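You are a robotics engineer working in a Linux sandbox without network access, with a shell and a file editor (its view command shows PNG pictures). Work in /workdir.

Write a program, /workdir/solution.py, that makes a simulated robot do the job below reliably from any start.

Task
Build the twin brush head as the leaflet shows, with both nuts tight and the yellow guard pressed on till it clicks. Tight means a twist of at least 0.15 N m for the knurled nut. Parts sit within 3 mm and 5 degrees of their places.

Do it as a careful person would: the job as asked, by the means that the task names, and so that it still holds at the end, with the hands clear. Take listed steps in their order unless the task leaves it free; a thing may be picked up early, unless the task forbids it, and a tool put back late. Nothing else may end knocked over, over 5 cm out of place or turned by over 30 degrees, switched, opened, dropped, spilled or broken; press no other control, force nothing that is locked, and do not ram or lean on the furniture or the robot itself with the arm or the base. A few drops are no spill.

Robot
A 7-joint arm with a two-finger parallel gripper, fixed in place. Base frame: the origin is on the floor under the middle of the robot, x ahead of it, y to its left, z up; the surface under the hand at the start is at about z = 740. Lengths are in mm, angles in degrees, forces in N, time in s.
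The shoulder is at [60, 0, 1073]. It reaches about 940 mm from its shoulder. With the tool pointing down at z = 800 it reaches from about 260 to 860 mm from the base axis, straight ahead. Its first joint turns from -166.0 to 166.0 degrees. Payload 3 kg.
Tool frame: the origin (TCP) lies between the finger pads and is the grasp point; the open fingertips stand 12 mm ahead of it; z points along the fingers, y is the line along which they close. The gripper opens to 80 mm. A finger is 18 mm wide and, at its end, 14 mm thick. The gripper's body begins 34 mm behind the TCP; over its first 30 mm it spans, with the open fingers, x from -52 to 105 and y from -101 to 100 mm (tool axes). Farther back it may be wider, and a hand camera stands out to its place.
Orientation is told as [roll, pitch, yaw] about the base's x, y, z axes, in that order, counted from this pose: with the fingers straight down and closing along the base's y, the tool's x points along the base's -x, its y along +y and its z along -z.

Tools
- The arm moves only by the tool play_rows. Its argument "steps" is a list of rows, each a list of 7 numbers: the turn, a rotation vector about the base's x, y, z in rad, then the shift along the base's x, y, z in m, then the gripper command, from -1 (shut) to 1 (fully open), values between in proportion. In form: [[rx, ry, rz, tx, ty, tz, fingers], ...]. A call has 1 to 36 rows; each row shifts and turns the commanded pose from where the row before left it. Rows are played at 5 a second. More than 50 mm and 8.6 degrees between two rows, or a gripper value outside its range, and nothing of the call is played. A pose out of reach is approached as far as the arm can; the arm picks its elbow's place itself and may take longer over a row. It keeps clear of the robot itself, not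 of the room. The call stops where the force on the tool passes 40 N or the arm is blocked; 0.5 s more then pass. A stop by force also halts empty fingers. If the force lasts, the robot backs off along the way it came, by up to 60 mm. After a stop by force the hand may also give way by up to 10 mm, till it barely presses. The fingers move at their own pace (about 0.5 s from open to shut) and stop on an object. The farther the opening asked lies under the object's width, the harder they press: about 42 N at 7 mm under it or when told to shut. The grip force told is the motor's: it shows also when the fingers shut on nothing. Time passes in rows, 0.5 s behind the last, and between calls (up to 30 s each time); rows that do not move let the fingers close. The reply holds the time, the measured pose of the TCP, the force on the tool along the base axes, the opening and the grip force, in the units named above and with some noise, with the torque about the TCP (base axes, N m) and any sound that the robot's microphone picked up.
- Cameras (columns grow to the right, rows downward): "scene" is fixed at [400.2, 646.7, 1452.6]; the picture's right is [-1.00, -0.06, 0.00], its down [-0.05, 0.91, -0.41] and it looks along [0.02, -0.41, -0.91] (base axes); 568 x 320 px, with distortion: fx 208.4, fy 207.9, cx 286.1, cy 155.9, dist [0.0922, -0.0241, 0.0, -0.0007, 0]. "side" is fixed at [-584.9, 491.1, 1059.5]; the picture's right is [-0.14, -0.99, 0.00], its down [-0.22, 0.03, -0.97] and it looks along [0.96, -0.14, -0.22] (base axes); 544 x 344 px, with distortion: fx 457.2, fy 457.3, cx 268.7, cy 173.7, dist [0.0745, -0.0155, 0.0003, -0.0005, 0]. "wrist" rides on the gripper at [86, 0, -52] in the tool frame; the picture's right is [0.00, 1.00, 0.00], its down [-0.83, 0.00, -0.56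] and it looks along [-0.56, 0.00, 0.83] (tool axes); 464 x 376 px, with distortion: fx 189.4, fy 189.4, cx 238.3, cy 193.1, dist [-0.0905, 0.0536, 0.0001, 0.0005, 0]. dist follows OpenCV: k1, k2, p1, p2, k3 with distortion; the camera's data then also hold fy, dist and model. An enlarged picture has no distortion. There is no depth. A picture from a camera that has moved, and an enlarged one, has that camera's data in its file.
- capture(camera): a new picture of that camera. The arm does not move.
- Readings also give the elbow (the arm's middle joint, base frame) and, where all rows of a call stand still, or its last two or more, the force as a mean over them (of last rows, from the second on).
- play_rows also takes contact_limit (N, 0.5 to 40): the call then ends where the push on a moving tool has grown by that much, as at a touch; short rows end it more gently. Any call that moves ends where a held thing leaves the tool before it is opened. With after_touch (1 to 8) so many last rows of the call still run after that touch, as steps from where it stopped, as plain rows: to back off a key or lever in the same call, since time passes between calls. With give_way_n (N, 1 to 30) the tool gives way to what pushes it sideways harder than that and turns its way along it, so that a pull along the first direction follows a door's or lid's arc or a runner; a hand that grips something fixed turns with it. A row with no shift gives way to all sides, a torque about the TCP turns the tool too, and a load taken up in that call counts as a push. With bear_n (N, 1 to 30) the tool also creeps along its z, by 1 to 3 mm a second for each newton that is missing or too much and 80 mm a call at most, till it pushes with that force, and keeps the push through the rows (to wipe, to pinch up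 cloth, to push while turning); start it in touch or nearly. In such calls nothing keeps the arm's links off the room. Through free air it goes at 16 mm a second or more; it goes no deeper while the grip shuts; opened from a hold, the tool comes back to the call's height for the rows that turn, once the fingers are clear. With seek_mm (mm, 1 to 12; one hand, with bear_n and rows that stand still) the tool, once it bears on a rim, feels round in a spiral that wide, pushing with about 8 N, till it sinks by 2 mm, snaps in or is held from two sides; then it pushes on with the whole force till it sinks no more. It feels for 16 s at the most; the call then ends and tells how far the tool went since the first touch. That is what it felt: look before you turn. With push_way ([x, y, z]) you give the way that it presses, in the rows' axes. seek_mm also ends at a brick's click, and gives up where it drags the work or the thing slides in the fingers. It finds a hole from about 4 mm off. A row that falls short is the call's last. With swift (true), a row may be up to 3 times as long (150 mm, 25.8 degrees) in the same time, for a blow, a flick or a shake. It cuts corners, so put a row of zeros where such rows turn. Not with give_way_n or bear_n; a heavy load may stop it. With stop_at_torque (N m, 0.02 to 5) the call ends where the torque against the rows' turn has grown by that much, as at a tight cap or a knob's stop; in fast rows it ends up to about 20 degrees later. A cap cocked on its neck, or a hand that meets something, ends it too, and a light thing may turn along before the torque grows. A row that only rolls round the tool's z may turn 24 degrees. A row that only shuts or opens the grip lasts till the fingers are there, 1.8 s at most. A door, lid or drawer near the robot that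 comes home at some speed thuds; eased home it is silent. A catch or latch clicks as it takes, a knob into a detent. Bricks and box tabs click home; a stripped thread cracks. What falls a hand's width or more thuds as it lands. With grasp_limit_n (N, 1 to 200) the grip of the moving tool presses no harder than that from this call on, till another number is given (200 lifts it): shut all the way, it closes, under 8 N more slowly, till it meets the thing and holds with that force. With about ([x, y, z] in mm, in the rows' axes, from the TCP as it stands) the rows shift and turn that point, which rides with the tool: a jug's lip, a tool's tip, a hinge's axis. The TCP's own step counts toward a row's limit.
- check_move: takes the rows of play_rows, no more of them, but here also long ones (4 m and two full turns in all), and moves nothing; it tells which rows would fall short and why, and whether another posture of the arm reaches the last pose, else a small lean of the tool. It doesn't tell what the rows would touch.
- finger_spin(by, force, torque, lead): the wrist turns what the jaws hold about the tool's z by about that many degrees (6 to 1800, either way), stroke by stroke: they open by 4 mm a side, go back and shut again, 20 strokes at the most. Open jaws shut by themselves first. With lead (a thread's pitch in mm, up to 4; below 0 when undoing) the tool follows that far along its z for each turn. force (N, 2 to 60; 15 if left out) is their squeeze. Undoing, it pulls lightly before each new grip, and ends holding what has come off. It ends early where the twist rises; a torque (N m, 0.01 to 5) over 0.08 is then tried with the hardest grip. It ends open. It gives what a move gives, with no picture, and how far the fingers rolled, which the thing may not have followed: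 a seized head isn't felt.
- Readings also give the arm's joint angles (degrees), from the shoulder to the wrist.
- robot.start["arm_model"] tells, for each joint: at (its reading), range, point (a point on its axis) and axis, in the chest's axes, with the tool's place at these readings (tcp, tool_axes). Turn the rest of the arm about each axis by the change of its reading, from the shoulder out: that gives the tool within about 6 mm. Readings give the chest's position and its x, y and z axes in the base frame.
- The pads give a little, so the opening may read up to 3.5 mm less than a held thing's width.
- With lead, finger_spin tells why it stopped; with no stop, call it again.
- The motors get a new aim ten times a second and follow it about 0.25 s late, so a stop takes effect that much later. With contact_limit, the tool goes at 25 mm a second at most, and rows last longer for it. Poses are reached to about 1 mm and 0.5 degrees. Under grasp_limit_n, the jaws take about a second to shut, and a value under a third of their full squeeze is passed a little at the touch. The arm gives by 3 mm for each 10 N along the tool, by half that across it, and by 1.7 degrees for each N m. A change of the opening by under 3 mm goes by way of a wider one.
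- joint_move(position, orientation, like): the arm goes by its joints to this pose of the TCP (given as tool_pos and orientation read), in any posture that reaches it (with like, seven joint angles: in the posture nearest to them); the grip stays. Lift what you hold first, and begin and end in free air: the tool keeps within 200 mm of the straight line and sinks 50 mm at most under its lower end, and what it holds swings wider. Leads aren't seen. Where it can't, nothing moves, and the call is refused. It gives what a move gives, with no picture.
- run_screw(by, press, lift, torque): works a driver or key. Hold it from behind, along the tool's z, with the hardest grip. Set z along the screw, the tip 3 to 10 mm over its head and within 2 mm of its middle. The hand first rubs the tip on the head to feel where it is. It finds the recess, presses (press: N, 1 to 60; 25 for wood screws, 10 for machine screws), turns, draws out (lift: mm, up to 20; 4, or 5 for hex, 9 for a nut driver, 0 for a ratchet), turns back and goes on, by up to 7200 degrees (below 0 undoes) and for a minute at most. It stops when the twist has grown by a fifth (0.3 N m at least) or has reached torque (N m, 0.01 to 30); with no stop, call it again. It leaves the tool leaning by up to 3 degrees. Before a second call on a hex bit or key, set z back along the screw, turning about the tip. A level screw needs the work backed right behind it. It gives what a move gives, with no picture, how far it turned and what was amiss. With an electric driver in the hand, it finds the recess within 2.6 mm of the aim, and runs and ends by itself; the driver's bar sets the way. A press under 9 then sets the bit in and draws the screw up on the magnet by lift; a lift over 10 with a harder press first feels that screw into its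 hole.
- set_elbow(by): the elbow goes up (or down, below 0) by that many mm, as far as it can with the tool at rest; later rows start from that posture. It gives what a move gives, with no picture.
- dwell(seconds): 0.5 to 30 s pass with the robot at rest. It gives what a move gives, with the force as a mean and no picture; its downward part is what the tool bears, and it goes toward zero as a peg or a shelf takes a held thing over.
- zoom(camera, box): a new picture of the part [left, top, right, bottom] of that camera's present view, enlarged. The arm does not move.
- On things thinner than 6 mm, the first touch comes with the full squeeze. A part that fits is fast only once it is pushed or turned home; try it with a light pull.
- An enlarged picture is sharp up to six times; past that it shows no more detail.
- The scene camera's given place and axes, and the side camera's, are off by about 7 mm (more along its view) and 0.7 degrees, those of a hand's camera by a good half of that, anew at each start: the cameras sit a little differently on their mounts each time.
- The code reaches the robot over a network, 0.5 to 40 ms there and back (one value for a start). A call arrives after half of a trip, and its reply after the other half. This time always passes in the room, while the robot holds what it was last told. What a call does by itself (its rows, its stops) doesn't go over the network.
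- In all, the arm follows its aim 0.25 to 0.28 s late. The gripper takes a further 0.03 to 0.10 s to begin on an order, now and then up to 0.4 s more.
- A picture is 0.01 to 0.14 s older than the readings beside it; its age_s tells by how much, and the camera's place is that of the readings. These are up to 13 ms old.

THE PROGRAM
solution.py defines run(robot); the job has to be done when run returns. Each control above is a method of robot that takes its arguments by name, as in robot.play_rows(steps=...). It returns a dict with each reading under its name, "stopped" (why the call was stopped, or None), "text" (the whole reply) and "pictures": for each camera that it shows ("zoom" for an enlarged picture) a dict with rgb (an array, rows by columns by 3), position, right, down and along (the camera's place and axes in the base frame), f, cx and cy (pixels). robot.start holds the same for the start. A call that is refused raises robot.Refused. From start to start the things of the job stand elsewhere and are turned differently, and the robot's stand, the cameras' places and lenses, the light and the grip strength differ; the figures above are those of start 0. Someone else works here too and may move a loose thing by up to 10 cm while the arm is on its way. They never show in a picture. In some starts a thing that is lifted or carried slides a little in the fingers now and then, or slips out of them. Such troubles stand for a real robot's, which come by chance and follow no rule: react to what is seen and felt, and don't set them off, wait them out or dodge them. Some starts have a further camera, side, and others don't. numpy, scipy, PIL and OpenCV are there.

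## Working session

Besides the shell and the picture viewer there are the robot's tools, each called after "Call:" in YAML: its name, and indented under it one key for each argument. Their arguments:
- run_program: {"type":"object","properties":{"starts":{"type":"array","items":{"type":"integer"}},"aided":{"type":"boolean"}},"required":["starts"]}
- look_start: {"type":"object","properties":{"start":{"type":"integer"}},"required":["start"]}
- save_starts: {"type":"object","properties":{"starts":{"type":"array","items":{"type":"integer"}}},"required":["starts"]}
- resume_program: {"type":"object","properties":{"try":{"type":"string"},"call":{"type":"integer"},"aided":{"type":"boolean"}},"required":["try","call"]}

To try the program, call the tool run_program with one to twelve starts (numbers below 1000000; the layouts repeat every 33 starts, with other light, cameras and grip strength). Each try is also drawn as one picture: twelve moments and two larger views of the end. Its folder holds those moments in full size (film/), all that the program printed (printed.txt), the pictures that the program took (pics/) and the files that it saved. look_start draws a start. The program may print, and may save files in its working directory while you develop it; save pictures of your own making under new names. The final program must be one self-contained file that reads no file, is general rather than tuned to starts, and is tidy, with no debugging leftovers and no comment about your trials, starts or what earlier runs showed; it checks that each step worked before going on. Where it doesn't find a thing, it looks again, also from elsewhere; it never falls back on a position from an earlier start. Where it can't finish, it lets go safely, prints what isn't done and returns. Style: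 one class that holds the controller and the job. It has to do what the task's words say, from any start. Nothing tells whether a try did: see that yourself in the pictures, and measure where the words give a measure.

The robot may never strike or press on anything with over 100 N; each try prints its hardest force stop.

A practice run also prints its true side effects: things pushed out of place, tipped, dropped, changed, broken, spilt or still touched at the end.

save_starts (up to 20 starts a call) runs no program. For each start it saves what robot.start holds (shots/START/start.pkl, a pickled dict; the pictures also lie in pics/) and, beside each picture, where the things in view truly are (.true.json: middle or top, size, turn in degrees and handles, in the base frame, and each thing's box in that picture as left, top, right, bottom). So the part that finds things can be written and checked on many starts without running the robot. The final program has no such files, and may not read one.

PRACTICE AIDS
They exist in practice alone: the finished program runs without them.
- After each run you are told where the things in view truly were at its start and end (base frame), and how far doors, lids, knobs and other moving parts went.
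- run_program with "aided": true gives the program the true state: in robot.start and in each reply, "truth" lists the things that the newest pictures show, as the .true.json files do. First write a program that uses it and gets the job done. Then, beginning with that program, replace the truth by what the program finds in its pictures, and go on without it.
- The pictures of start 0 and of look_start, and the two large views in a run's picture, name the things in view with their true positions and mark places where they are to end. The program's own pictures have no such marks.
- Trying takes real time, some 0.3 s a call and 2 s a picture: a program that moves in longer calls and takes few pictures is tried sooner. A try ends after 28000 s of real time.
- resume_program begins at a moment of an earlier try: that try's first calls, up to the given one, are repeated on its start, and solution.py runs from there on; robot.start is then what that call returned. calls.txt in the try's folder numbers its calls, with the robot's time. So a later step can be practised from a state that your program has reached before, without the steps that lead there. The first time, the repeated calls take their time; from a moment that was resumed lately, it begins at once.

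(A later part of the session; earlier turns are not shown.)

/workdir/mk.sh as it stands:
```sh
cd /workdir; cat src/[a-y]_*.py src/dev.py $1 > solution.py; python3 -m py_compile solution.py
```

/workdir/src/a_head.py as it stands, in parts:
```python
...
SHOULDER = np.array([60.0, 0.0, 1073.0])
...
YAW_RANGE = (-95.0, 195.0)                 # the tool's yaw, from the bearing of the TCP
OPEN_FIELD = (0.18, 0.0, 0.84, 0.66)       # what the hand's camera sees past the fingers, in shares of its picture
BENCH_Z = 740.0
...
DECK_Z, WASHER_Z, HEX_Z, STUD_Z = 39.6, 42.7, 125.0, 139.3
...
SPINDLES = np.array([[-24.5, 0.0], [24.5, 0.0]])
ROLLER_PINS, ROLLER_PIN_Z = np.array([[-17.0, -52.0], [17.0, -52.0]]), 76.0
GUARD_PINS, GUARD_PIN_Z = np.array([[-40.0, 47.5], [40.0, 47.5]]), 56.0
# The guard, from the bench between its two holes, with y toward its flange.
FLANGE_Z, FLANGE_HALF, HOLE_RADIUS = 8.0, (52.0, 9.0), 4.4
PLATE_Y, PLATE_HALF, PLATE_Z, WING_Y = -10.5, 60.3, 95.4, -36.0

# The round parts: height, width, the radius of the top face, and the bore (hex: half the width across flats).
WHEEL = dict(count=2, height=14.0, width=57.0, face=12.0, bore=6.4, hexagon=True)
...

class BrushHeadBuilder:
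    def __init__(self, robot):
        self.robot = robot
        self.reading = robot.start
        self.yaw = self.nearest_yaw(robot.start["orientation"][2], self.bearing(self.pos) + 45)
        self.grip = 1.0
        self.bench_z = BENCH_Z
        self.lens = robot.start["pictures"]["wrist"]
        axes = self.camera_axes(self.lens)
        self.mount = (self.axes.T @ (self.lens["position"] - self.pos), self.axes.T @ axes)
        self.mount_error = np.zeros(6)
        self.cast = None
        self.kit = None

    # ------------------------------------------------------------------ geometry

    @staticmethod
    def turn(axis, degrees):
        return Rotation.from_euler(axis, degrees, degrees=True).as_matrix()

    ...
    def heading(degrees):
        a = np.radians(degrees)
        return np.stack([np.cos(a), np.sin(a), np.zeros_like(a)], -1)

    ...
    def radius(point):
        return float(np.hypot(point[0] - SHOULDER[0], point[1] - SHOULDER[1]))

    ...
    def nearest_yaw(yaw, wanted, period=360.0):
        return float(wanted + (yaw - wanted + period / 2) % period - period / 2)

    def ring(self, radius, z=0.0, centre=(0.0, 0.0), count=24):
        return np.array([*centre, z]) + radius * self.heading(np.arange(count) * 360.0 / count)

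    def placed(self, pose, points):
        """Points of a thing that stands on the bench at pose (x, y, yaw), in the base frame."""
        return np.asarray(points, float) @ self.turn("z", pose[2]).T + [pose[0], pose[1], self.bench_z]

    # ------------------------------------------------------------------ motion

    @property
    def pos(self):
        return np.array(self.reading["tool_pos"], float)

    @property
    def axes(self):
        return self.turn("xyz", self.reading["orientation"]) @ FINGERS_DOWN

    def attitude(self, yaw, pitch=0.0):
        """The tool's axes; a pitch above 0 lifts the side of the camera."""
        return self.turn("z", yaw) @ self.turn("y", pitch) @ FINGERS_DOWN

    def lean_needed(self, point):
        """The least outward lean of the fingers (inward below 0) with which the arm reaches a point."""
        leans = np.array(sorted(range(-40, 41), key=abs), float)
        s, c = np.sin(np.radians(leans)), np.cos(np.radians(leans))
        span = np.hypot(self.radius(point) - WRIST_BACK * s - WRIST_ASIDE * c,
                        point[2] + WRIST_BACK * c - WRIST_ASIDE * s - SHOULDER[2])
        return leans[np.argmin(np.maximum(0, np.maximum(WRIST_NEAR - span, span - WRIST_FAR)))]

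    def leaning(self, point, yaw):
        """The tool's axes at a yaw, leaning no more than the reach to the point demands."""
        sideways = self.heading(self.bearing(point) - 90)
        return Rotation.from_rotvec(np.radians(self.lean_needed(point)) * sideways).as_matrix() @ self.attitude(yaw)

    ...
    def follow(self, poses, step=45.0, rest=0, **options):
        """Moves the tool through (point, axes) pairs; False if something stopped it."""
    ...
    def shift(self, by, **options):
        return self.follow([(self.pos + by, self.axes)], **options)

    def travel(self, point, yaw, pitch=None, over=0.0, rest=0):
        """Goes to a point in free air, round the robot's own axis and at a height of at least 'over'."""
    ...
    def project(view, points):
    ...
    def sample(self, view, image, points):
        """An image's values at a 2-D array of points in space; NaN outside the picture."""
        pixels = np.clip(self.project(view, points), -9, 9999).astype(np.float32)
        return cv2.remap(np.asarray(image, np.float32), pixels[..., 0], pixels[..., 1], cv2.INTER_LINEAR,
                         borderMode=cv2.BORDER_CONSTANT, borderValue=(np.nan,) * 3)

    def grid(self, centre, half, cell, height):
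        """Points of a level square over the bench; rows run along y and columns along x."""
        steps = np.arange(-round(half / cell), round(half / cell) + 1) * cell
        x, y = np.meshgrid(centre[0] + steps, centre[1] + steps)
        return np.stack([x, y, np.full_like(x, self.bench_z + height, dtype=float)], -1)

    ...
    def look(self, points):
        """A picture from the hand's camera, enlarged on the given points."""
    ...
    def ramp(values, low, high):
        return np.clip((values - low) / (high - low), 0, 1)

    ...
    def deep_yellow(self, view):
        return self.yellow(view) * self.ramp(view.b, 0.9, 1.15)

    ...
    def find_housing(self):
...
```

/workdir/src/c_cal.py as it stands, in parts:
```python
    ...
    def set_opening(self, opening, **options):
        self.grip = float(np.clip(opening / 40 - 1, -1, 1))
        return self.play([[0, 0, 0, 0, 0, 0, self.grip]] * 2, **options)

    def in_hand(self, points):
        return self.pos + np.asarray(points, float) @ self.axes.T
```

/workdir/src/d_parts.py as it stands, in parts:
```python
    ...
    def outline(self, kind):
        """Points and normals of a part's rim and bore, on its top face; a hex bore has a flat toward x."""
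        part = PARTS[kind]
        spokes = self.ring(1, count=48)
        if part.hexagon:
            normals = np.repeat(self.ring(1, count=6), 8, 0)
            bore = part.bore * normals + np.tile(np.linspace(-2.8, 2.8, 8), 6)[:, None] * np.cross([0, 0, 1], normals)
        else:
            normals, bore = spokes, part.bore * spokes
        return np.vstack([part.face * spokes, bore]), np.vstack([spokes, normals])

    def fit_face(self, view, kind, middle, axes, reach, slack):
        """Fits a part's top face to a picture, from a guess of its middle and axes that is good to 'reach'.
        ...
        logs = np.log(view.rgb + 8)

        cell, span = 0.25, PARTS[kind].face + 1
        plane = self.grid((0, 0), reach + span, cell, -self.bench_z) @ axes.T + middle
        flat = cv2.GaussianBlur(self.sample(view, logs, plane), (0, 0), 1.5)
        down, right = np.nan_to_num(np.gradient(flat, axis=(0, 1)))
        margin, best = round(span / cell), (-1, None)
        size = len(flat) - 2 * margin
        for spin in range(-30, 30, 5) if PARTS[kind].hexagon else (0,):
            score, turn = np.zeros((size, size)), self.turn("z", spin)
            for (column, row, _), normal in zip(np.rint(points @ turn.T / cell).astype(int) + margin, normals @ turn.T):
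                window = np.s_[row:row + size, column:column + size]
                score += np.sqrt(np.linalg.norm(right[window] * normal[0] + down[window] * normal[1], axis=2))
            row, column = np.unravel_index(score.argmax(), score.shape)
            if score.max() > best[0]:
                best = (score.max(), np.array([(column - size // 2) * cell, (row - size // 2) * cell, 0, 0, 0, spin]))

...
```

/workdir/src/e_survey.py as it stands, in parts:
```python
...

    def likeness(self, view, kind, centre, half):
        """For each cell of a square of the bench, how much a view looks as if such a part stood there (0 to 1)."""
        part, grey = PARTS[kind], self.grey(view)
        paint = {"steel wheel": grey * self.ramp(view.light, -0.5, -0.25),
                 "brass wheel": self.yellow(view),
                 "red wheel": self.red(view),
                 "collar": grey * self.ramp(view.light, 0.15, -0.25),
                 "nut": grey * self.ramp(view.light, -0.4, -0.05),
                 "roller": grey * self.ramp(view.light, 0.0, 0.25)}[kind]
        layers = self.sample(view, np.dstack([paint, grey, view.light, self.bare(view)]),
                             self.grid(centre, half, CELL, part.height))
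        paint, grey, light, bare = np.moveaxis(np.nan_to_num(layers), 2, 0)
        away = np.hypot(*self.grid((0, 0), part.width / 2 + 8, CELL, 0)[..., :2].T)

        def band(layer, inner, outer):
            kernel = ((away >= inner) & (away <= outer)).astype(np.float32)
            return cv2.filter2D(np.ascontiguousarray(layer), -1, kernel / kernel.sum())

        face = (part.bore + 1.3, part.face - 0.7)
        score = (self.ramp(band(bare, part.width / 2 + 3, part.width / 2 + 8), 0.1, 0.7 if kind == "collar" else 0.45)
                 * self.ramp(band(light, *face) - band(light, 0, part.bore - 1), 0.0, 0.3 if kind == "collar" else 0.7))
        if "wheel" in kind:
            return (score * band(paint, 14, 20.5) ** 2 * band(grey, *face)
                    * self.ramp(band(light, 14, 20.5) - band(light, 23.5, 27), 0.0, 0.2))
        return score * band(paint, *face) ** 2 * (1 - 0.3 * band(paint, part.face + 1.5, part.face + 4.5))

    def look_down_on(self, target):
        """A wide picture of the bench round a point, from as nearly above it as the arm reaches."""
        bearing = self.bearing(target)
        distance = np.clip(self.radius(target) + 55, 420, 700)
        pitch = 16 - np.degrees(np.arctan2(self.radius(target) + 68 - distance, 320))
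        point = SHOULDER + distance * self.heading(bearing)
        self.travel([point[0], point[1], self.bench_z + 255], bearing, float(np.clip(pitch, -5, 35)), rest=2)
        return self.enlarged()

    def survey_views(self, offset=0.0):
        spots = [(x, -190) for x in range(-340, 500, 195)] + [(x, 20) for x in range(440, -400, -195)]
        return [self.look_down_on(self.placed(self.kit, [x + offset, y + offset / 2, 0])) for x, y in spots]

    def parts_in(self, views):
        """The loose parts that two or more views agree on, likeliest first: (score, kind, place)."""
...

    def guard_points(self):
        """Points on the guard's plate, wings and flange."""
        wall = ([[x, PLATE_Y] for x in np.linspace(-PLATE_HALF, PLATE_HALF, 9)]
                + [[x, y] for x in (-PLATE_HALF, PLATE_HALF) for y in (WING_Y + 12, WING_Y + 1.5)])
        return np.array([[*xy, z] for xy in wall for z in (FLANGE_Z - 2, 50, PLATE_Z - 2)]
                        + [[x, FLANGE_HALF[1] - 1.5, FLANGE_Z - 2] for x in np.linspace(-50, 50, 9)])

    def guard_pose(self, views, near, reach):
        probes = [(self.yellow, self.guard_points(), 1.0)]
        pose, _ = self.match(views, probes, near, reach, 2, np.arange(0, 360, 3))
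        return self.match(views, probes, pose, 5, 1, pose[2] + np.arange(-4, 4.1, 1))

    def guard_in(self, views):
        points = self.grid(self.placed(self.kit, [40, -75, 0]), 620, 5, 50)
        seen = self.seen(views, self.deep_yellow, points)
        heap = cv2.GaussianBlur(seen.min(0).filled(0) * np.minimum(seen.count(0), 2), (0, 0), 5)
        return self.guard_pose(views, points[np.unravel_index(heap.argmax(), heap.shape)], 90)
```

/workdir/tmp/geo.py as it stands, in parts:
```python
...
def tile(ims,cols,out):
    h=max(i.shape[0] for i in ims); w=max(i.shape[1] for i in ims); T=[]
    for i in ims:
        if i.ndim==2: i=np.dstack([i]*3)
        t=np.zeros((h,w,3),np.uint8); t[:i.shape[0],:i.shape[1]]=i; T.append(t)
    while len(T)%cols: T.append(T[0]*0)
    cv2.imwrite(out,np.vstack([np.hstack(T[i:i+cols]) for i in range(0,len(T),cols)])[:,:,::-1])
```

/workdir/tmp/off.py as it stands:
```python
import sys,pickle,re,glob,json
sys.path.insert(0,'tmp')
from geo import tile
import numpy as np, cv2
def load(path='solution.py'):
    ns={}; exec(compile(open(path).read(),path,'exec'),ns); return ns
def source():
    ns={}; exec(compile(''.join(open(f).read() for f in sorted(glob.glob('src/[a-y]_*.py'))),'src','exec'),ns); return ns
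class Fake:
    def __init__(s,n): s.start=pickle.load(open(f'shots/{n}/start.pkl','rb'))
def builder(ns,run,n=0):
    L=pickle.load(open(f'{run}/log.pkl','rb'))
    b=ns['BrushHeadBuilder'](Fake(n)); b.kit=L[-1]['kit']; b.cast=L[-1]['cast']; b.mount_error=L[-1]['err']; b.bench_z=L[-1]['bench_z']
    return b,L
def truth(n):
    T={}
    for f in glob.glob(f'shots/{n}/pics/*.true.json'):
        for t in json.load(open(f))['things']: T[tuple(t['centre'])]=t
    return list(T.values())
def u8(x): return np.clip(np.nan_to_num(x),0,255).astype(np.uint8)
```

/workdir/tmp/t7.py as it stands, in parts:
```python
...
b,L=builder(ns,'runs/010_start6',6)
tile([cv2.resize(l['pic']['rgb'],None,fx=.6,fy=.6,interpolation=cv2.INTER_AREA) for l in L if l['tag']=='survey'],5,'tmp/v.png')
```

```bash
cd /workdir && python3 - <<'E'
s=open('src/a_head.py').read()
a=s.index('# The round parts'); b=s.index('class Brush')
s=s[:a]+'''# The loose parts: how many, the height of the face that is measured, its radius, the bore (of a hex bore: half the
# width across flats), the width between the jaws, and the height of the TCP over the part's foot when it is held.
WHEEL = SimpleNamespace(count=2, height=14.0, face=12.0, bore=6.4, hexagon=True, width=57.0, hold=15.5)
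PARTS = {
    "steel wheel": WHEEL, "brass wheel": WHEEL, "red wheel": WHEEL,
    "collar": SimpleNamespace(count=6, height=14.0, face=12.0, bore=6.4, hexagon=True, width=24.0, hold=15.5),
    "nut": SimpleNamespace(count=2, height=21.0, face=11.7, bore=4.2, hexagon=False, width=24.0, hold=19.0),
    "roller": SimpleNamespace(count=2, height=40.0, face=10.9, bore=4.6, hexagon=False, width=22.0, hold=39.0),
    "guard": SimpleNamespace(count=1, height=8.0, face=54.0, bore=4.4, hexagon=False, width=3.0, hold=89.0),
}

# The leaflet: the layers on the (left, right) spindle, from the bottom up.
LAYERS = [("steel wheel", "collar"), ("collar", "steel wheel"), ("brass wheel", "collar"),
          ("collar", "brass wheel"), ("red wheel", "collar"), ("collar", "red wheel")]


'''+s[b:]
s=s.replace('''FLANGE_Z, FLANGE_HALF, HOLE_RADIUS = 8.0, (52.0, 9.0), 4.4
''','''FLANGE_Z, FLANGE_HALF = 8.0, (52.0, 9.0)
''')
s=s.replace('''        self.kit = None
''','''        self.kit = None
        self.stock = []
        self.tall = np.zeros((0, 3))
        self.surveys = 0
        self.held = None
''')
s=s.replace('''OPEN_FIELD =''','''HAND_BODY = ((-22, 22, 101), (-53, 0, 19), (0, 105, 40))   # palm, rear box, camera: from x, to x, half of y
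OPEN_FIELD =''')
s=s.replace('''CELL =''','''CARRY_Z = 160.0                            # the lowest point of hand or load, over the bench, on the way
CELL =''')
open('src/a_head.py','w').write(s)

s=open('src/d_parts.py').read()
s=s.replace('''        spokes = self.ring(1, count=48)
        if part.hexagon:''','''        spokes = self.ring(1, count=48)
        if kind == "guard":
            x, y = FLANGE_HALF
            holes = [part.bore * spokes[::2] + [pin, 0, 0] for pin in GUARD_PINS[:, 0]]
            rim = ([[along, y, 0] for along in np.linspace(3 - x, x - 3, 32)]
                   + [[end, across, 0] for end in (-x, x) for across in np.linspace(5 - y, y - 2, 8)])
            outward = np.repeat([[0, 1, 0], [-1, 0, 0], [1, 0, 0]], (32, 8, 8), 0)
            return np.vstack([*holes, rim]), np.vstack([spokes[::2], spokes[::2], outward])
        if part.hexagon:''')
s=s.replace('''        for spin in range(-30, 30, 5) if PARTS[kind].hexagon else (0,):''','''        for spin in range(-30, 30, 5) if PARTS[kind].hexagon else np.arange(-5, 5.1, 0.5) if kind == "guard" else (0,):''')
open('src/d_parts.py','w').write(s)

s=open('src/e_survey.py').read()
a=s.index('    def survey_views'); b=s.index('    def guard_points')
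s=s[:a]+'''    def parts_in(self, views, points):
        """The round parts that two or more views agree on, likeliest first."""
        found, parts = [], []
        for kind in PARTS.keys() - {"guard"}:
            scores = np.sort([self.likeness(view, kind, points) for view in views], 0)
            score = np.sqrt(np.maximum(scores[-1] * scores[-2], 0))
            peaks = (score > 0.2) & (score == cv2.dilate(score, np.ones((11, 11))))
            found += [SimpleNamespace(kind=kind, pose=np.array([x, y, 0]), score=value)
                      for value, (x, y, _) in zip(score[peaks], points[peaks])]
        for part in sorted(found, key=lambda part: -part.score):
            if all(np.linalg.norm(part.pose - other.pose) > (PARTS[part.kind].width + PARTS[other.kind].width) / 2 - 4
                   for other in parts):
                parts.append(part)
        return parts

'''+s[b:]
s=s.replace("def likeness(self, view, kind, centre, half):","def likeness(self, view, kind, points):").replace('''layers = self.sample(view, np.dstack([paint, grey, view.light, self.bare(view)]),
                             self.grid(centre, half, CELL, part.height))''','''layers = self.sample(view, np.dstack([paint, grey, view.light, self.bare(view)]), points + [0, 0, part.height])''')
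s=s.replace("For each cell of a square of the bench,","For each cell of a grid on the bench,")
s=s.replace('''        distance = np.clip(self.radius(target) + 55, 420, 700)
        pitch = 16 - np.degrees(np.arctan2(self.radius(target) + 68 - distance, 320))
''','''        distance = np.clip(self.radius(target) + 55, 420, 700)
        pitch = 16 - np.degrees(np.arctan2(min(self.radius(target), 850) + 68 - distance, 320))
''').replace("np.clip(pitch, -5, 35)","np.clip(pitch, -12, 25)")
a=s.index('    def guard_in')
s=s[:a]+'''    def guard_in(self, views, points):
        points = points[::2, ::2] + [0, 0, 50]
        seen = self.seen(views, self.deep_yellow, points)
        heap = cv2.GaussianBlur(seen.min(0).filled(0) * np.minimum(seen.count(0), 2), (0, 0), 6)
        pose, score = self.guard_pose(views, points[np.unravel_index(heap.argmax(), heap.shape)], 90)
        return [SimpleNamespace(kind="guard", pose=pose, score=score)] if score > 0.6 else []

    def survey(self):
        """Looks the bench over: which parts lie where, what else stands tall, and where there is room."""
        nudge = 60 * self.heading(np.array(137.0 * self.surveys))[:2] * (self.surveys > 0)
        self.surveys += 1
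        columns = range(-340, 500, 195)
        spots = [(x, y) for y, way in ((-200, 1), (-45, -1), (110, 1)) for x in columns[::way]]
        views = [self.look_down_on(self.placed(self.kit, [*(nudge + spot), 0])) for spot in spots]
        points = self.grid(self.placed(self.kit, [40, -75, 0]), 620, CELL, 0)
        self.stock = [part for part in self.parts_in(views, points) + self.guard_in(views, points)
                      if np.abs(self.in_kit(part.pose)[:2]).max() > 70]
        points = points[::3, ::3]
        bare = self.seen(views, self.bare, points).max(0).filled(0) > 0.5
        above = self.seen(views, self.bare, points + [0, 0, 50])
        tall = (above.max(0).filled(1) < 0.5) & (above.count(0) > 1)
        depth = self.in_kit(points)[..., 1]
        tall &= depth > np.percentile(depth[bare], 1)
        for part in self.stock:
            tall &= np.linalg.norm(points[..., :2] - part.pose[:2], axis=2) > PARTS[part.kind].width / 2 + 15
        self.tall = points[tall & (np.abs(self.in_kit(points)[..., :2]).max(2) > 80)]
'''
open('src/e_survey.py','w').write(s)
s=open('src/a_head.py').read()
s=s.replace('''    # ------------------------------------------------------------------ motion
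''','''    def in_kit(self, points):
        return (np.asarray(points, float) - self.placed(self.kit, [0, 0, 0])) @ self.turn("z", self.kit[2])

    # ------------------------------------------------------------------ motion
''')
open('src/a_head.py','w').write(s)
E
cat > src/f_pick.py <<'E'

    # ------------------------------------------------------------------ picking

    def measure(self, kind, middle, axes, reach, slack=(0.3, 0.3, 0.3)):
        """Looks closely at a part's face where it is thought to be; None if it isn't seen there."""
        view = self.look(middle + np.vstack([self.outline(kind)[0] + offset for offset in self.ring(reach + 4, count=8)]) @ axes.T)
        middle, axes, share = self.fit_face(view, kind, middle, axes, reach, np.array(slack))
        return (middle, axes) if share > 0.4 else None

    def inspect(self, part):
        """Hovers over a part of the stock. Gives a wide view and the part's face, or None if it is not there."""
        bearing = self.bearing(part.pose)
        spot = SHOULDER + np.clip(self.radius(part.pose) + 20, 340, 760) * self.heading(bearing)
        self.travel([*spot[:2], self.bench_z + CARRY_Z + 35], bearing, over=self.bench_z + CARRY_Z + 15, rest=4)
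        view = self.enlarged()
        if part.kind == "guard":
            part.pose, score = self.guard_pose([view], part.pose, 14)
            found = score > 0.85
        else:
            points = self.grid(part.pose, 50, CELL, 0)
            score = self.likeness(view, part.kind, points) * (np.linalg.norm(points[..., :2] - part.pose[:2], axis=2) < 10)
            part.pose[:2], found = points[np.unravel_index(score.argmax(), score.shape)][:2], score.max() > 0.15
        return view if found else None

    def grasp_point(self, part):
        aside = PLATE_Y if part.kind == "guard" else 0
        return self.placed(part.pose, [0, aside, PARTS[part.kind].hold])

    def crowding(self, part, view, yaws):
        """For each yaw of the hand, how much is in the way of its fingers and body when it takes a part."""
        point, size = self.grasp_point(part), PARTS[part.kind]
        solid = [self.placed(self.kit, np.vstack([self.ring(WHEEL.width / 2, 0, xy) for xy in SPINDLES]
                                                 + [self.ring(5, 0, xy, 4) for xy in (*ROLLER_PINS, *GUARD_PINS)]))]
        if part.kind != "guard":
            solid += [self.placed(other.pose, self.guard_points()) for other in self.stock if other.kind == "guard"]
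        around = self.grid(point, 140, 3, 50)
        yellow = around[self.sample(view, self.deep_yellow(view), around) > 0.5]
        rollers = [self.placed(other.pose, self.ring(11)) for other in self.stock
                   if other.kind == "roller" and other is not part and abs(self.lean_needed(point)) > 3]
        solid, vague = np.vstack(solid), np.vstack([self.tall, *rollers] + [yellow[::2]] * (part.kind != "guard"))
        pads = np.array([[x, side * (size.width / 2 + y), 10] for x in range(-12, 13, 4)
                         for y in range(6, 27, 4) for side in (-1, 1)], float)
        costs = []
        for yaw in yaws:
            axes = self.leaning(point, yaw)

            def nearness(points):
                x, y, _ = ((points - point + 45 * axes[:, 2]) @ self.attitude(yaw)).T
                gaps = [np.hypot(np.maximum(np.maximum(low - x, x - high), 0), np.maximum(np.abs(y) - half, 0))
                        for low, high, half in HAND_BODY]
                return self.ramp(np.min(gaps, 0), 25, 0) ** 2

            clutter = 1 - np.nanmean(self.sample(view, self.bare(view), (point + pads @ axes.T)[None]))
            costs.append(3 * nearness(solid).max() + min(nearness(vague).sum() / 25, 2)
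                         + 5 * np.nan_to_num(clutter) * (part.kind != "guard"))
        return np.array(costs)

    def grasp_yaw(self, part, view):
        bearing, lean = self.bearing(part.pose), self.lean_needed(self.grasp_point(part))
        if part.kind == "guard":
            yaws = np.array([self.nearest_yaw(part.pose[2] + half, bearing + 50) for half in (180, 0)])
            return float(yaws[0] if YAW_RANGE[0] <= yaws[0] - bearing <= YAW_RANGE[1] else yaws[1])
        turns = np.arange(YAW_RANGE[0], YAW_RANGE[1] + 1, 5)
        roll = lean * np.sin(np.radians(turns))
        dip = lean * np.cos(np.radians(turns))
        costs = (self.crowding(part, view, bearing + turns) + np.abs(turns - 45) / 1000
                 + (roll / 9) ** 2 + (np.maximum(dip, 0) / 14) ** 4)
        self.cost = costs.min()
        return float(bearing + turns[costs.argmin()])

    def gripping(self, kind):
        return max(PARTS[kind].width - 6, 0.6) < self.reading["finger_gap"] < PARTS[kind].width + 2.5

    def rise(self, load=15.0):
        self.shift([0, 0, max(self.bench_z + CARRY_Z + load - self.pos[2], 0)])

    def grasp(self, part, yaw):
        """Takes a part from the bench; False, with the hand back up, if that fails."""
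        size, point = PARTS[part.kind], self.grasp_point(part)
        axes = self.leaning(point, yaw)
        self.grip = (size.width + 16) / 40 - 1
        self.travel(point + [0, 0, max(CARRY_Z + 15 - size.hold, 0)], yaw)
        upright = self.turn("z", part.pose[2] if part.kind == "guard" else yaw)
        face = (self.follow([(point + [0, 0, 55], axes)], step=25, rest=4)
                and self.measure(part.kind, self.placed(part.pose, [0, 0, size.height]), upright, 5))
        if face:
            part.pose = np.array([*face[0][:2], np.degrees(np.arctan2(face[1][1, 0], face[1][0, 0]))])
            if part.kind == "guard":
                yaw = self.nearest_yaw(part.pose[2], yaw, 180)
            point = self.grasp_point(part)
            axes = self.leaning(point, yaw)
            point[2] += 2 * np.hypot(*axes[:2, 2]) + size.width / 2 * abs(axes[2, 1])
            if (self.follow([(point + [0, 0, 35], axes)], step=10)
                    and self.follow([(point, axes)], step=4, rest=2, contact_limit=8)):
                self.set_opening(0)
                offset = (face[0] - self.pos) @ self.axes
                pitch = np.degrees(np.arcsin(self.axes[2, 0]))
                flipped = part.kind == "guard" and np.cos(np.radians(yaw - part.pose[2])) < 0
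                turned = self.attitude(0, pitch).T @ self.turn("z", 180 * flipped)
                offset[1] = -PLATE_Y * turned[1, 1] * (part.kind == "guard")
                self.held = SimpleNamespace(kind=part.kind, offset=offset, axes=turned, spin=0.0)
                if self.gripping(part.kind):
                    self.rise(size.hold)
                    if self.gripping(part.kind):
                        return True
                self.held = None
                self.set_opening(size.width + 16)
        self.rise()
        return False

    def pick(self, kind):
        for attempt in range(8):
            choices = [part for part in self.stock if part.kind == kind]
            if not choices:
                self.survey()
                continue
            part = max(choices, key=lambda part: min(part.score, 0.5) - self.radius(part.pose) / 1e4)
            view = self.inspect(part)
            self.stock = [other for other in self.stock if other is not part]
            if view and self.grasp(part, self.grasp_yaw(part, view)):
                return
        raise RuntimeError(f"no {kind} could be picked up")

    def check_hold(self):
        """Measures how the part sits in the hand; False if it is not there."""
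        held = self.held
        face = self.gripping(held.kind) and self.measure(held.kind, self.in_hand(held.offset), self.axes @ held.axes, 8, (3, 1, 5))
        if face:
            turned = self.axes.T @ face[1]
            spin = (held.axes.T @ turned)[:2, 0]
            held.offset, held.spin = (face[0] - self.pos) @ self.axes, np.degrees(np.arctan2(spin[1], spin[0]))
            held.axes = turned @ self.turn("z", -held.spin)
        return bool(face)

    def aim(self, foot, spin):
        """The tool's pose that stands the held part upright on a point, turned to a yaw."""
        axes = self.turn("z", spin - self.held.spin) @ self.held.axes.T
        return foot + [0, 0, PARTS[self.held.kind].height] - axes @ self.held.offset, axes

    def foot_height(self):
        return self.in_hand(self.held.offset)[2] - PARTS[self.held.kind].height - self.bench_z
E
cat > src/g_fit.py <<'E'

    # ------------------------------------------------------------------ fitting

    def bring(self, xy, spin, height):
        """Carries the held part to a height over a point of the kit and measures it there; False if it is lost."""
        point, axes = self.aim(self.placed(self.kit, [*xy, CARRY_Z]), self.kit[2] + spin)
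        yaw = self.nearest_yaw(np.degrees(np.arctan2(-axes[1, 0], -axes[0, 0])), self.bearing(point) + 50)
        self.travel(point, yaw, over=point[2] - 3)
        self.follow([self.aim(self.placed(self.kit, [*xy, height]), self.kit[2] + spin)], rest=4)
        return self.check_hold()

    def lower(self, xy, spin, height, step=2.0, limit=10.0):
        return self.follow([self.aim(self.placed(self.kit, [*xy, height]), self.kit[2] + spin)],
                           step=step, rest=1, contact_limit=limit)

    def let_go(self):
        self.set_opening(PARTS[self.held.kind].width + 8)
        self.held = None
        self.rise()

    def stack(self, kind, xy, seat):
        self.pick(kind)
        if not self.bring(xy, 180, STUD_Z + 8):
            raise RuntimeError("lost")
        self.follow([self.aim(self.placed(self.kit, [*xy, STUD_Z + 3]), self.kit[2] + 180)], rest=2)
        goal = max(seat + 1, 93)
        for attempt in range(4):
            if self.lower(xy, 180, goal):
                break
        self.let_go()
E
cat > src/dev.py <<'E'


import pickle, time
def fmt(x):
    if isinstance(x,np.ndarray): return str(np.round(x,1).tolist())
    if isinstance(x,float): return f'{x:.2f}'
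    return str(x)
class Dev(BrushHeadBuilder):
    def __init__(s, robot):
        s.log=[]; s.tag=''; s.last_pic=None
        super().__init__(robot)
    def state(s): return {k:getattr(s,k) for k in ('kit','bench_z','mount_error','cast','stock','tall','held','grip','yaw','surveys','lens','mount')}
    def keep(s,name): pickle.dump(s.state(),open(name+'.pkl','wb')); print('KEPT',name,'t',s.reading['time'])
    def view_of(s, picture, on_hand=True):
        s.last_pic=picture
        return super().view_of(picture,on_hand)
    def enlarged(s,*a,**k):
        v=super().enlarged(*a,**k)
        s.log.append(dict(pic=s.last_pic,tag=s.tag,reading={k:v for k,v in s.reading.items() if k not in('pictures','text','arm_model')},kit=s.kit,err=s.mount_error.copy(),cast=s.cast,bench_z=s.bench_z))
        return v
    def show(s,tag=''):
        l=s.reading
        print(tag,'t',l['time'],'kit',fmt(s.in_kit(s.pos)),'o',l['orientation'],'F',l['force'],'M',l['moment'],'gap',l['finger_gap'],l['grip_force'],('STOP '+l['stopped'][:60]) if l['stopped'] else '')
    def save(s): pickle.dump(s.log,open('log.pkl','wb'))
    def play(s,rows,**o):
        r=super().play(rows,**o)
        if not r: s.show('   stop')
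        return r
    def survey(s):
        s.tag='survey'; super().survey(); s.tag=''
        print('survey',' '.join(f'{p.kind[:2]}{p.score:.2f}' for p in s.stock),len(s.tall))
    def calibrate(s):
        s.tag='cal'; super().calibrate(); s.tag=''; print('cal',fmt(s.kit),fmt(s.bench_z),fmt(s.mount_error))
    def fit_face(s,view,kind,middle,axes,reach,slack):
        m,A,q=super().fit_face(view,kind,middle,axes,reach,slack)
        s.log[-1].update(fit=(kind,middle,axes,reach,slack),got=(m,A,q),held=s.held is not None)
        print(f'  fit#{len(s.log)-1}',kind,'hand' if s.held else 'bench',f'q{q:.2f}','d',fmt((m-middle)@axes),'rot',fmt(Rotation.from_matrix(axes.T@A).as_euler('xyz',degrees=True)),'gap',s.reading['finger_gap'])
        return m,A,q
    def grasp(s,part,yaw):
        print('grasp',part.kind,fmt(part.pose),'r',round(s.radius(part.pose)),'turn',round(yaw-s.bearing(part.pose)),'cost',fmt(float(getattr(s,'cost',0))),'t',s.reading['time'])
        r=super().grasp(part,yaw)
        if not r: s.show('  GRASP FAILED')
        return r
E
cat > tmp/x5.py <<'E'
def run(robot):
    b=Dev(robot)
    try:
        b.find_housing(); b.calibrate(); b.survey()
        for level,pair in enumerate(LAYERS):
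            for kind,xy in zip(pair,SPINDLES):
                b.stack(kind,xy,WASHER_Z+14*level)
                b.travel(b.placed(b.kit,[*xy,CARRY_Z+15]),b.nearest_yaw(b.kit[2]+90,b.bearing(b.kit)),rest=4)
                b.tag=f'seat {level} {xy[0]}'; b.look(b.placed(b.kit,[[xy[0]+x,y,WASHER_Z+14*level+z] for x in (-32,32) for y in (-32,32) for z in (0,30)])); b.tag=''
        b.keep('stacked')
    finally: b.save()
E
sh mk.sh tmp/x5.py
```

```text
(no output)
```

Call:
run_program:
  starts: [0]

```text
start 0: the program ran to its end; ended at 543 s after 326 calls; force stops 0; side effects: none; picture: runs/011_start0/film.png
truly, at the start (base frame, mm): steel wire wheel middle [23.0, 580.0, 747.0], turned -136.0 degrees; spacer collar middle [429.0, 182.0, 747.0], turned -4.0 degrees; steel wire wheel middle [224.0, 395.0, 747.0], turned 24.0 degrees; spacer collar middle [348.0, 198.0, 747.0], turned -101.0 degrees; brass wire wheel middle [115.0, 681.0, 747.0], turned -138.0 degrees; spacer collar middle [438.0, 250.0, 747.0], turned -146.0 degrees; brass wire wheel middle [185.0, 632.0, 747.0], turned -20.0 degrees; spacer collar middle [343.0, 293.0, 747.0], turned -55.0 degrees; red nylon wheel middle [248.0, 730.0, 747.0], turned -158.0 degrees; spacer collar middle [345.0, 641.0, 747.0], turned -31.0 degrees; red nylon wheel middle [87.0, 519.0, 747.0], turned -81.0 degrees; spacer collar middle [488.0, 527.0, 747.0], turned -72.0 degrees; guide roller middle [539.0, 152.0, 760.0], turned -11.0 degrees; guide roller middle [295.0, 268.0, 760.0], turned -34.0 degrees; knurled nut middle [648.0, 341.0, 750.0], turned 88.0 degrees; knurled nut middle [215.0, 500.0, 750.0], turned 135.0 degrees
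truly, at the end (base frame, mm): steel wire wheel middle [403.0, 577.0, 749.0], turned -1.0 degrees; spacer collar middle [364.0, 492.0, 804.0], turned -45.0 degrees; steel wire wheel middle [444.0, 410.0, 747.0], turned -31.0 degrees; spacer collar middle [364.0, 492.0, 790.0], turned 15.0 degrees; brass wire wheel middle [601.0, 468.0, 747.0], turned -119.0 degrees; spacer collar middle [329.0, 526.0, 804.0], turned -105.0 degrees; brass wire wheel middle [377.0, 532.0, 787.0], turned 106.0 degrees; spacer collar middle [329.0, 526.0, 790.0], turned 13.0 degrees; red nylon wheel middle [413.0, 424.0, 757.0], turned -141.0 degrees; spacer collar middle [329.0, 527.0, 818.0], turned 75.0 degrees; red nylon wheel middle [340.0, 464.0, 806.0], turned -58.0 degrees; spacer collar middle [364.0, 492.0, 818.0], turned 14.0 degrees; guide roller middle [539.0, 152.0, 760.0], turned -11.0 degrees; guide roller middle [295.0, 268.0, 760.0], turned -34.0 degrees; knurled nut middle [648.0, 341.0, 750.0], turned 88.0 degrees; knurled nut middle [215.0, 500.0, 750.0], turned 135.0 degrees
1, 1.3] M [0.01, 0.03, 0.01] gap 56.6 41.6 STOP stopped in row 4: the force on the tool changed by as much a
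grasp red wheel [88.4, 517.7, 0.0] r 519 turn 115 cost 0.08 t 421.9
  fit#75 red wheel bench q0.72 d [6.5, -1.3, -7.4] rot [-0.2, -0.2, 34.9] gap 72.3
  fit#76 red wheel hand q0.52 d [6.8, -0.8, -0.6] rot [-0.6, -3.4, 17.0] gap 56.3
   stop t 443.4 kit [-19.7, -2.4, 153.2] o [-0.6, 3.5, 117.9] F [1.0, -1.5, 2.0] M [0.01, -0.03, 0.03] gap 56.3 41.5 STOP stopped in row 10: the force on the tool changed by as much 
   stop t 444.5 kit [-20.7, -2.3, 153.3] o [-0.6, 3.5, 117.9] F [-1.0, -0.3, 0.9] M [-0.04, -0.03, 0.0] gap 56.3 42.2 STOP stopped in row 3: the force on the tool changed by as much a
   stop t 445.8 kit [-20.7, -2.3, 153.3] o [-0.6, 3.5, 117.9] F [0.7, 0.8, 1.6] M [-0.02, 0.03, -0.01] gap 56.3 41.9 STOP stopped in row 4: the force on the tool changed by as much a
   stop t 447.1 kit [-20.7, -1.7, 152.9] o [-0.6, 3.5, 117.9] F [-0.6, -0.4, -0.1] M [0.02, 0.01, -0.02] gap 56.3 42.1 STOP stopped in row 4: the force on the tool changed by as much a
grasp collar [488.4, 527.7, 0.0] r 680 turn 10 cost 1.77 t 454.6
  fit#79 collar bench q0.99 d [0.2, -0.4, -0.6] rot [-0.0, -0.2, -12.7] gap 39.9
  fit#80 collar hand q0.93 d [-0.0, 0.0, 0.5] rot [0.0, -0.6, -13.9] gap 22.4
grasp collar [346.4, 639.7, 0.0] r 701 turn -30 cost 1.48 t 484.3
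  fit#83 collar bench q0.99 d [-0.1, 1.1, -0.0] rot [-0.2, -0.0, -7.1] gap 40.6
  fit#84 collar hand q0.93 d [0.2, 0.1, 0.2] rot [-0.0, -0.2, -7.2] gap 22.8
grasp red wheel [248.4, 729.7, 0.0] r 754 turn 60 cost 0.02 t 514.6
  fit#87 red wheel bench q0.64 d [6.2, 0.2, -7.6] rot [-0.1, -0.1, 20.9] gap 72.7
  fit#88 red wheel hand q0.48 d [8.2, -0.9, -1.4] rot [-0.6, -3.6, 4.6] gap 56.4
   stop t 533.8 kit [31.2, -2.0, 154.7] o [0.4, 3.7, 130.3] F [0.5, -0.1, -0.5] M [-0.01, 0.02, -0.04] gap 56.4 41.9 STOP stopped in row 11: the force on the tool changed by as much 
   stop t 535.1 kit [31.3, -1.8, 154.7] o [0.7, 4.1, 130.9] F [-1.3, 0.0, 1.6] M [0.01, 0.01, -0.02] gap 56.4 42.1 STOP stopped in row 4: the force on the tool changed by as much a
   stop t 536.3 kit [31.1, -2.3, 154.7] o [0.7, 4.1, 130.9] F [0.5, -1.1, 0.4] M [-0.01, 0.0, 0.0] gap 56.4 41.4 STOP stopped in row 4: the force on the tool changed by as much a
   stop t 537.6 kit [31.3, -2.2, 154.1] o [0.3, 4.1, 130.6] F [0.3, -0.3, 0.9] M [0.0, -0.04, -0.03] gap 56.4 41.2 STOP stopped in row 4: the force on the tool changed by as much a
KEPT stacked t 543.2
```

```bash
cd /workdir && grep -v stop runs/011_start0/printed.txt | head -32; cat > tmp/fits.py <<'E'
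import sys,time; sys.path.insert(0,'tmp')
from off import *
# fits.py run cols idx...   (refits with the present source)
ns=source(); np.set_printoptions(suppress=True,linewidth=200,precision=2)
b,L=builder(ns,sys.argv[1]); ims=[]
for i in map(int,sys.argv[3:]):
    l=L[i]; b.reading=l['reading']; v=b.view_of(l['pic'])
    im=u8((v.rgb/255)**.7*255)
    if 'fit' in l:
        kind,c,A0,reach,sl=l['fit']
        m,A,q=b.fit_face(v,kind,c,A0,reach,sl)
        print(i,kind,f'q{q:.2f}',(m-c)@A0,ns['Rotation'].from_matrix(A0.T@A).as_euler('xyz',degrees=True))
        for u in b.project(v,m+b.outline(kind)[0]@A.T): cv2.circle(im,tuple(np.rint(u).astype(int)),1,(255,0,255),-1)
    cv2.putText(im,str(i),(3,14),0,.5,(0,255,0),1); ims.append(im)
tile(ims,int(sys.argv[2]),'tmp/v.png')
E
python3 tmp/fits.py runs/011_start0 4 24 25 48 49 75 76 87 88
```

```text
cal [346.9, 509.1, 315.2] 740.59 [-1.9, -1.1, 3.5, 0.3, 0.3, -0.3]
survey co1.00 st0.99 st0.99 co0.99 co0.98 nu0.98 co0.98 co0.98 co0.97 ro0.96 nu0.96 re0.87 ro0.84 br0.83 br0.83 nu0.63 re0.60 nu0.49 nu0.43 nu0.41 nu0.41 nu0.27 co0.23 st0.22 gu0.99 2437
grasp steel wheel [224.4, 393.7, 0.0] r 427 turn 110 cost 0.07 t 81.3
  fit#24 steel wheel bench q0.59 d [6.1, -0.9, -7.2] rot [0.1, 0.3, -50.8] gap 72.7
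  GRASP FAILED t 95.2 kit [-13.7, -170.2, 176.0] o [-0.2, -0.1, 177.5] F [-0.1, 0.3, 0.0] M [-0.02, 0.01, 0.0] gap 72.8 0.0 
grasp steel wheel [24.4, 579.7, 0.0] r 581 turn 105 cost 0.12 t 98.7
  fit#26 steel wheel bench q0.69 d [7.2, -0.6, -8.0] rot [-0.2, -0.1, 40.9] gap 72.8
  fit#27 steel wheel hand q0.52 d [0.5, 0.8, 3.3] rot [2.4, 5.5, -31.5] gap 56.6
grasp collar [348.4, 197.7, 0.0] r 350 turn 10 cost 0.36 t 133.4
  fit#30 collar bench q0.90 d [1.0, 0.5, -0.5] rot [0.1, -0.2, -25.8] gap 39.6
  fit#31 collar hand q0.85 d [-0.6, 0.0, 0.3] rot [0.2, -0.4, -24.8] gap 22.6
grasp collar [342.4, 291.7, 0.0] r 406 turn 40 cost 0.08 t 164.6
  fit#34 collar bench q0.99 d [2.0, -0.8, -0.1] rot [-0.0, -0.0, -21.4] gap 40.3
  fit#35 collar hand q0.89 d [-0.0, -0.2, -0.3] rot [0.0, -0.4, -20.4] gap 21.9
grasp steel wheel [364.4, 751.7, 0.0] r 811 turn 15 cost 4.67 t 194.8
  fit#38 steel wheel bench q0.23 d [-1.8, -4.8, 0.0] rot [0.1, -0.0, 18.1] gap 72.1
  GRASP FAILED t 199.9 kit [-158.5, 184.3, 155.4] o [-2.4, -7.9, 83.2] F [-0.2, 0.1, 0.2] M [0.02, 0.0, 0.03] gap 72.6 0.1 
survey nu1.00 co0.98 st0.98 co0.97 co0.96 nu0.94 ro0.93 st0.91 ro0.91 re0.86 br0.82 br0.82 co0.74 nu0.64 re0.62 nu0.50 nu0.49 nu0.45 nu0.43 co0.24 co0.21 co0.21 gu0.99 3906
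grasp steel wheel [128.4, 419.7, 0.0] r 425 turn 130 cost 0.34 t 254.1
  fit#55 steel wheel bench q0.61 d [6.0, -1.5, -8.0] rot [0.0, -0.2, -12.5] gap 72.6
  fit#56 steel wheel hand q0.51 d [4.7, 1.3, 0.6] rot [2.2, -5.2, 4.0] gap 57.0
grasp brass wheel [184.4, 631.7, 0.0] r 644 turn 45 cost 0.00 t 288.1
  fit#59 brass wheel bench q0.67 d [5.6, -0.4, -7.3] rot [0.1, -0.1, -9.0] gap 72.9
  fit#60 brass wheel hand q0.58 d [5.9, 1.3, -0.2] rot [2.0, -2.3, -25.1] gap 56.8
grasp collar [428.4, 181.7, 0.0] r 411 turn 180 cost 0.15 t 321.6
  fit#63 collar bench q0.97 d [-0.5, 0.3, -0.6] rot [-0.1, -0.1, -30.0] gap 39.7
  fit#64 collar hand q0.89 d [0.4, 0.1, 0.4] rot [0.6, -0.4, -31.6] gap 22.8
grasp collar [438.4, 249.7, 0.0] r 453 turn 45 cost 0.00 t 359.6
  fit#67 collar bench q0.99 d [0.3, 0.2, -0.4] rot [-0.0, -0.0, 15.2] gap 39.6
  fit#68 collar hand q0.92 d [-0.5, -0.0, 0.7] rot [-0.3, 0.2, 15.6] gap 22.3
grasp brass wheel [116.4, 679.7, 0.0] r 682 turn 45 cost 0.00 t 389.9
  fit#71 brass wheel bench q0.68 d [7.8, -0.2, -7.1] rot [0.1, -0.1, -41.2] gap 72.6
24 steel wheel q0.59 [ 6.14 -0.9  -7.2 ] [  0.09   0.34 -50.85]
75 red wheel q0.72 [ 6.52 -1.26 -7.39] [-0.15 -0.2  34.91]
76 red wheel q0.52 [ 6.76 -0.83 -0.62] [-0.62 -3.39 17.  ]
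87 red wheel q0.64 [ 6.22  0.25 -7.61] [-0.13 -0.13 20.89]
88 red wheel q0.48 [ 8.18 -0.94 -1.36] [-0.63 -3.64  4.63]
```

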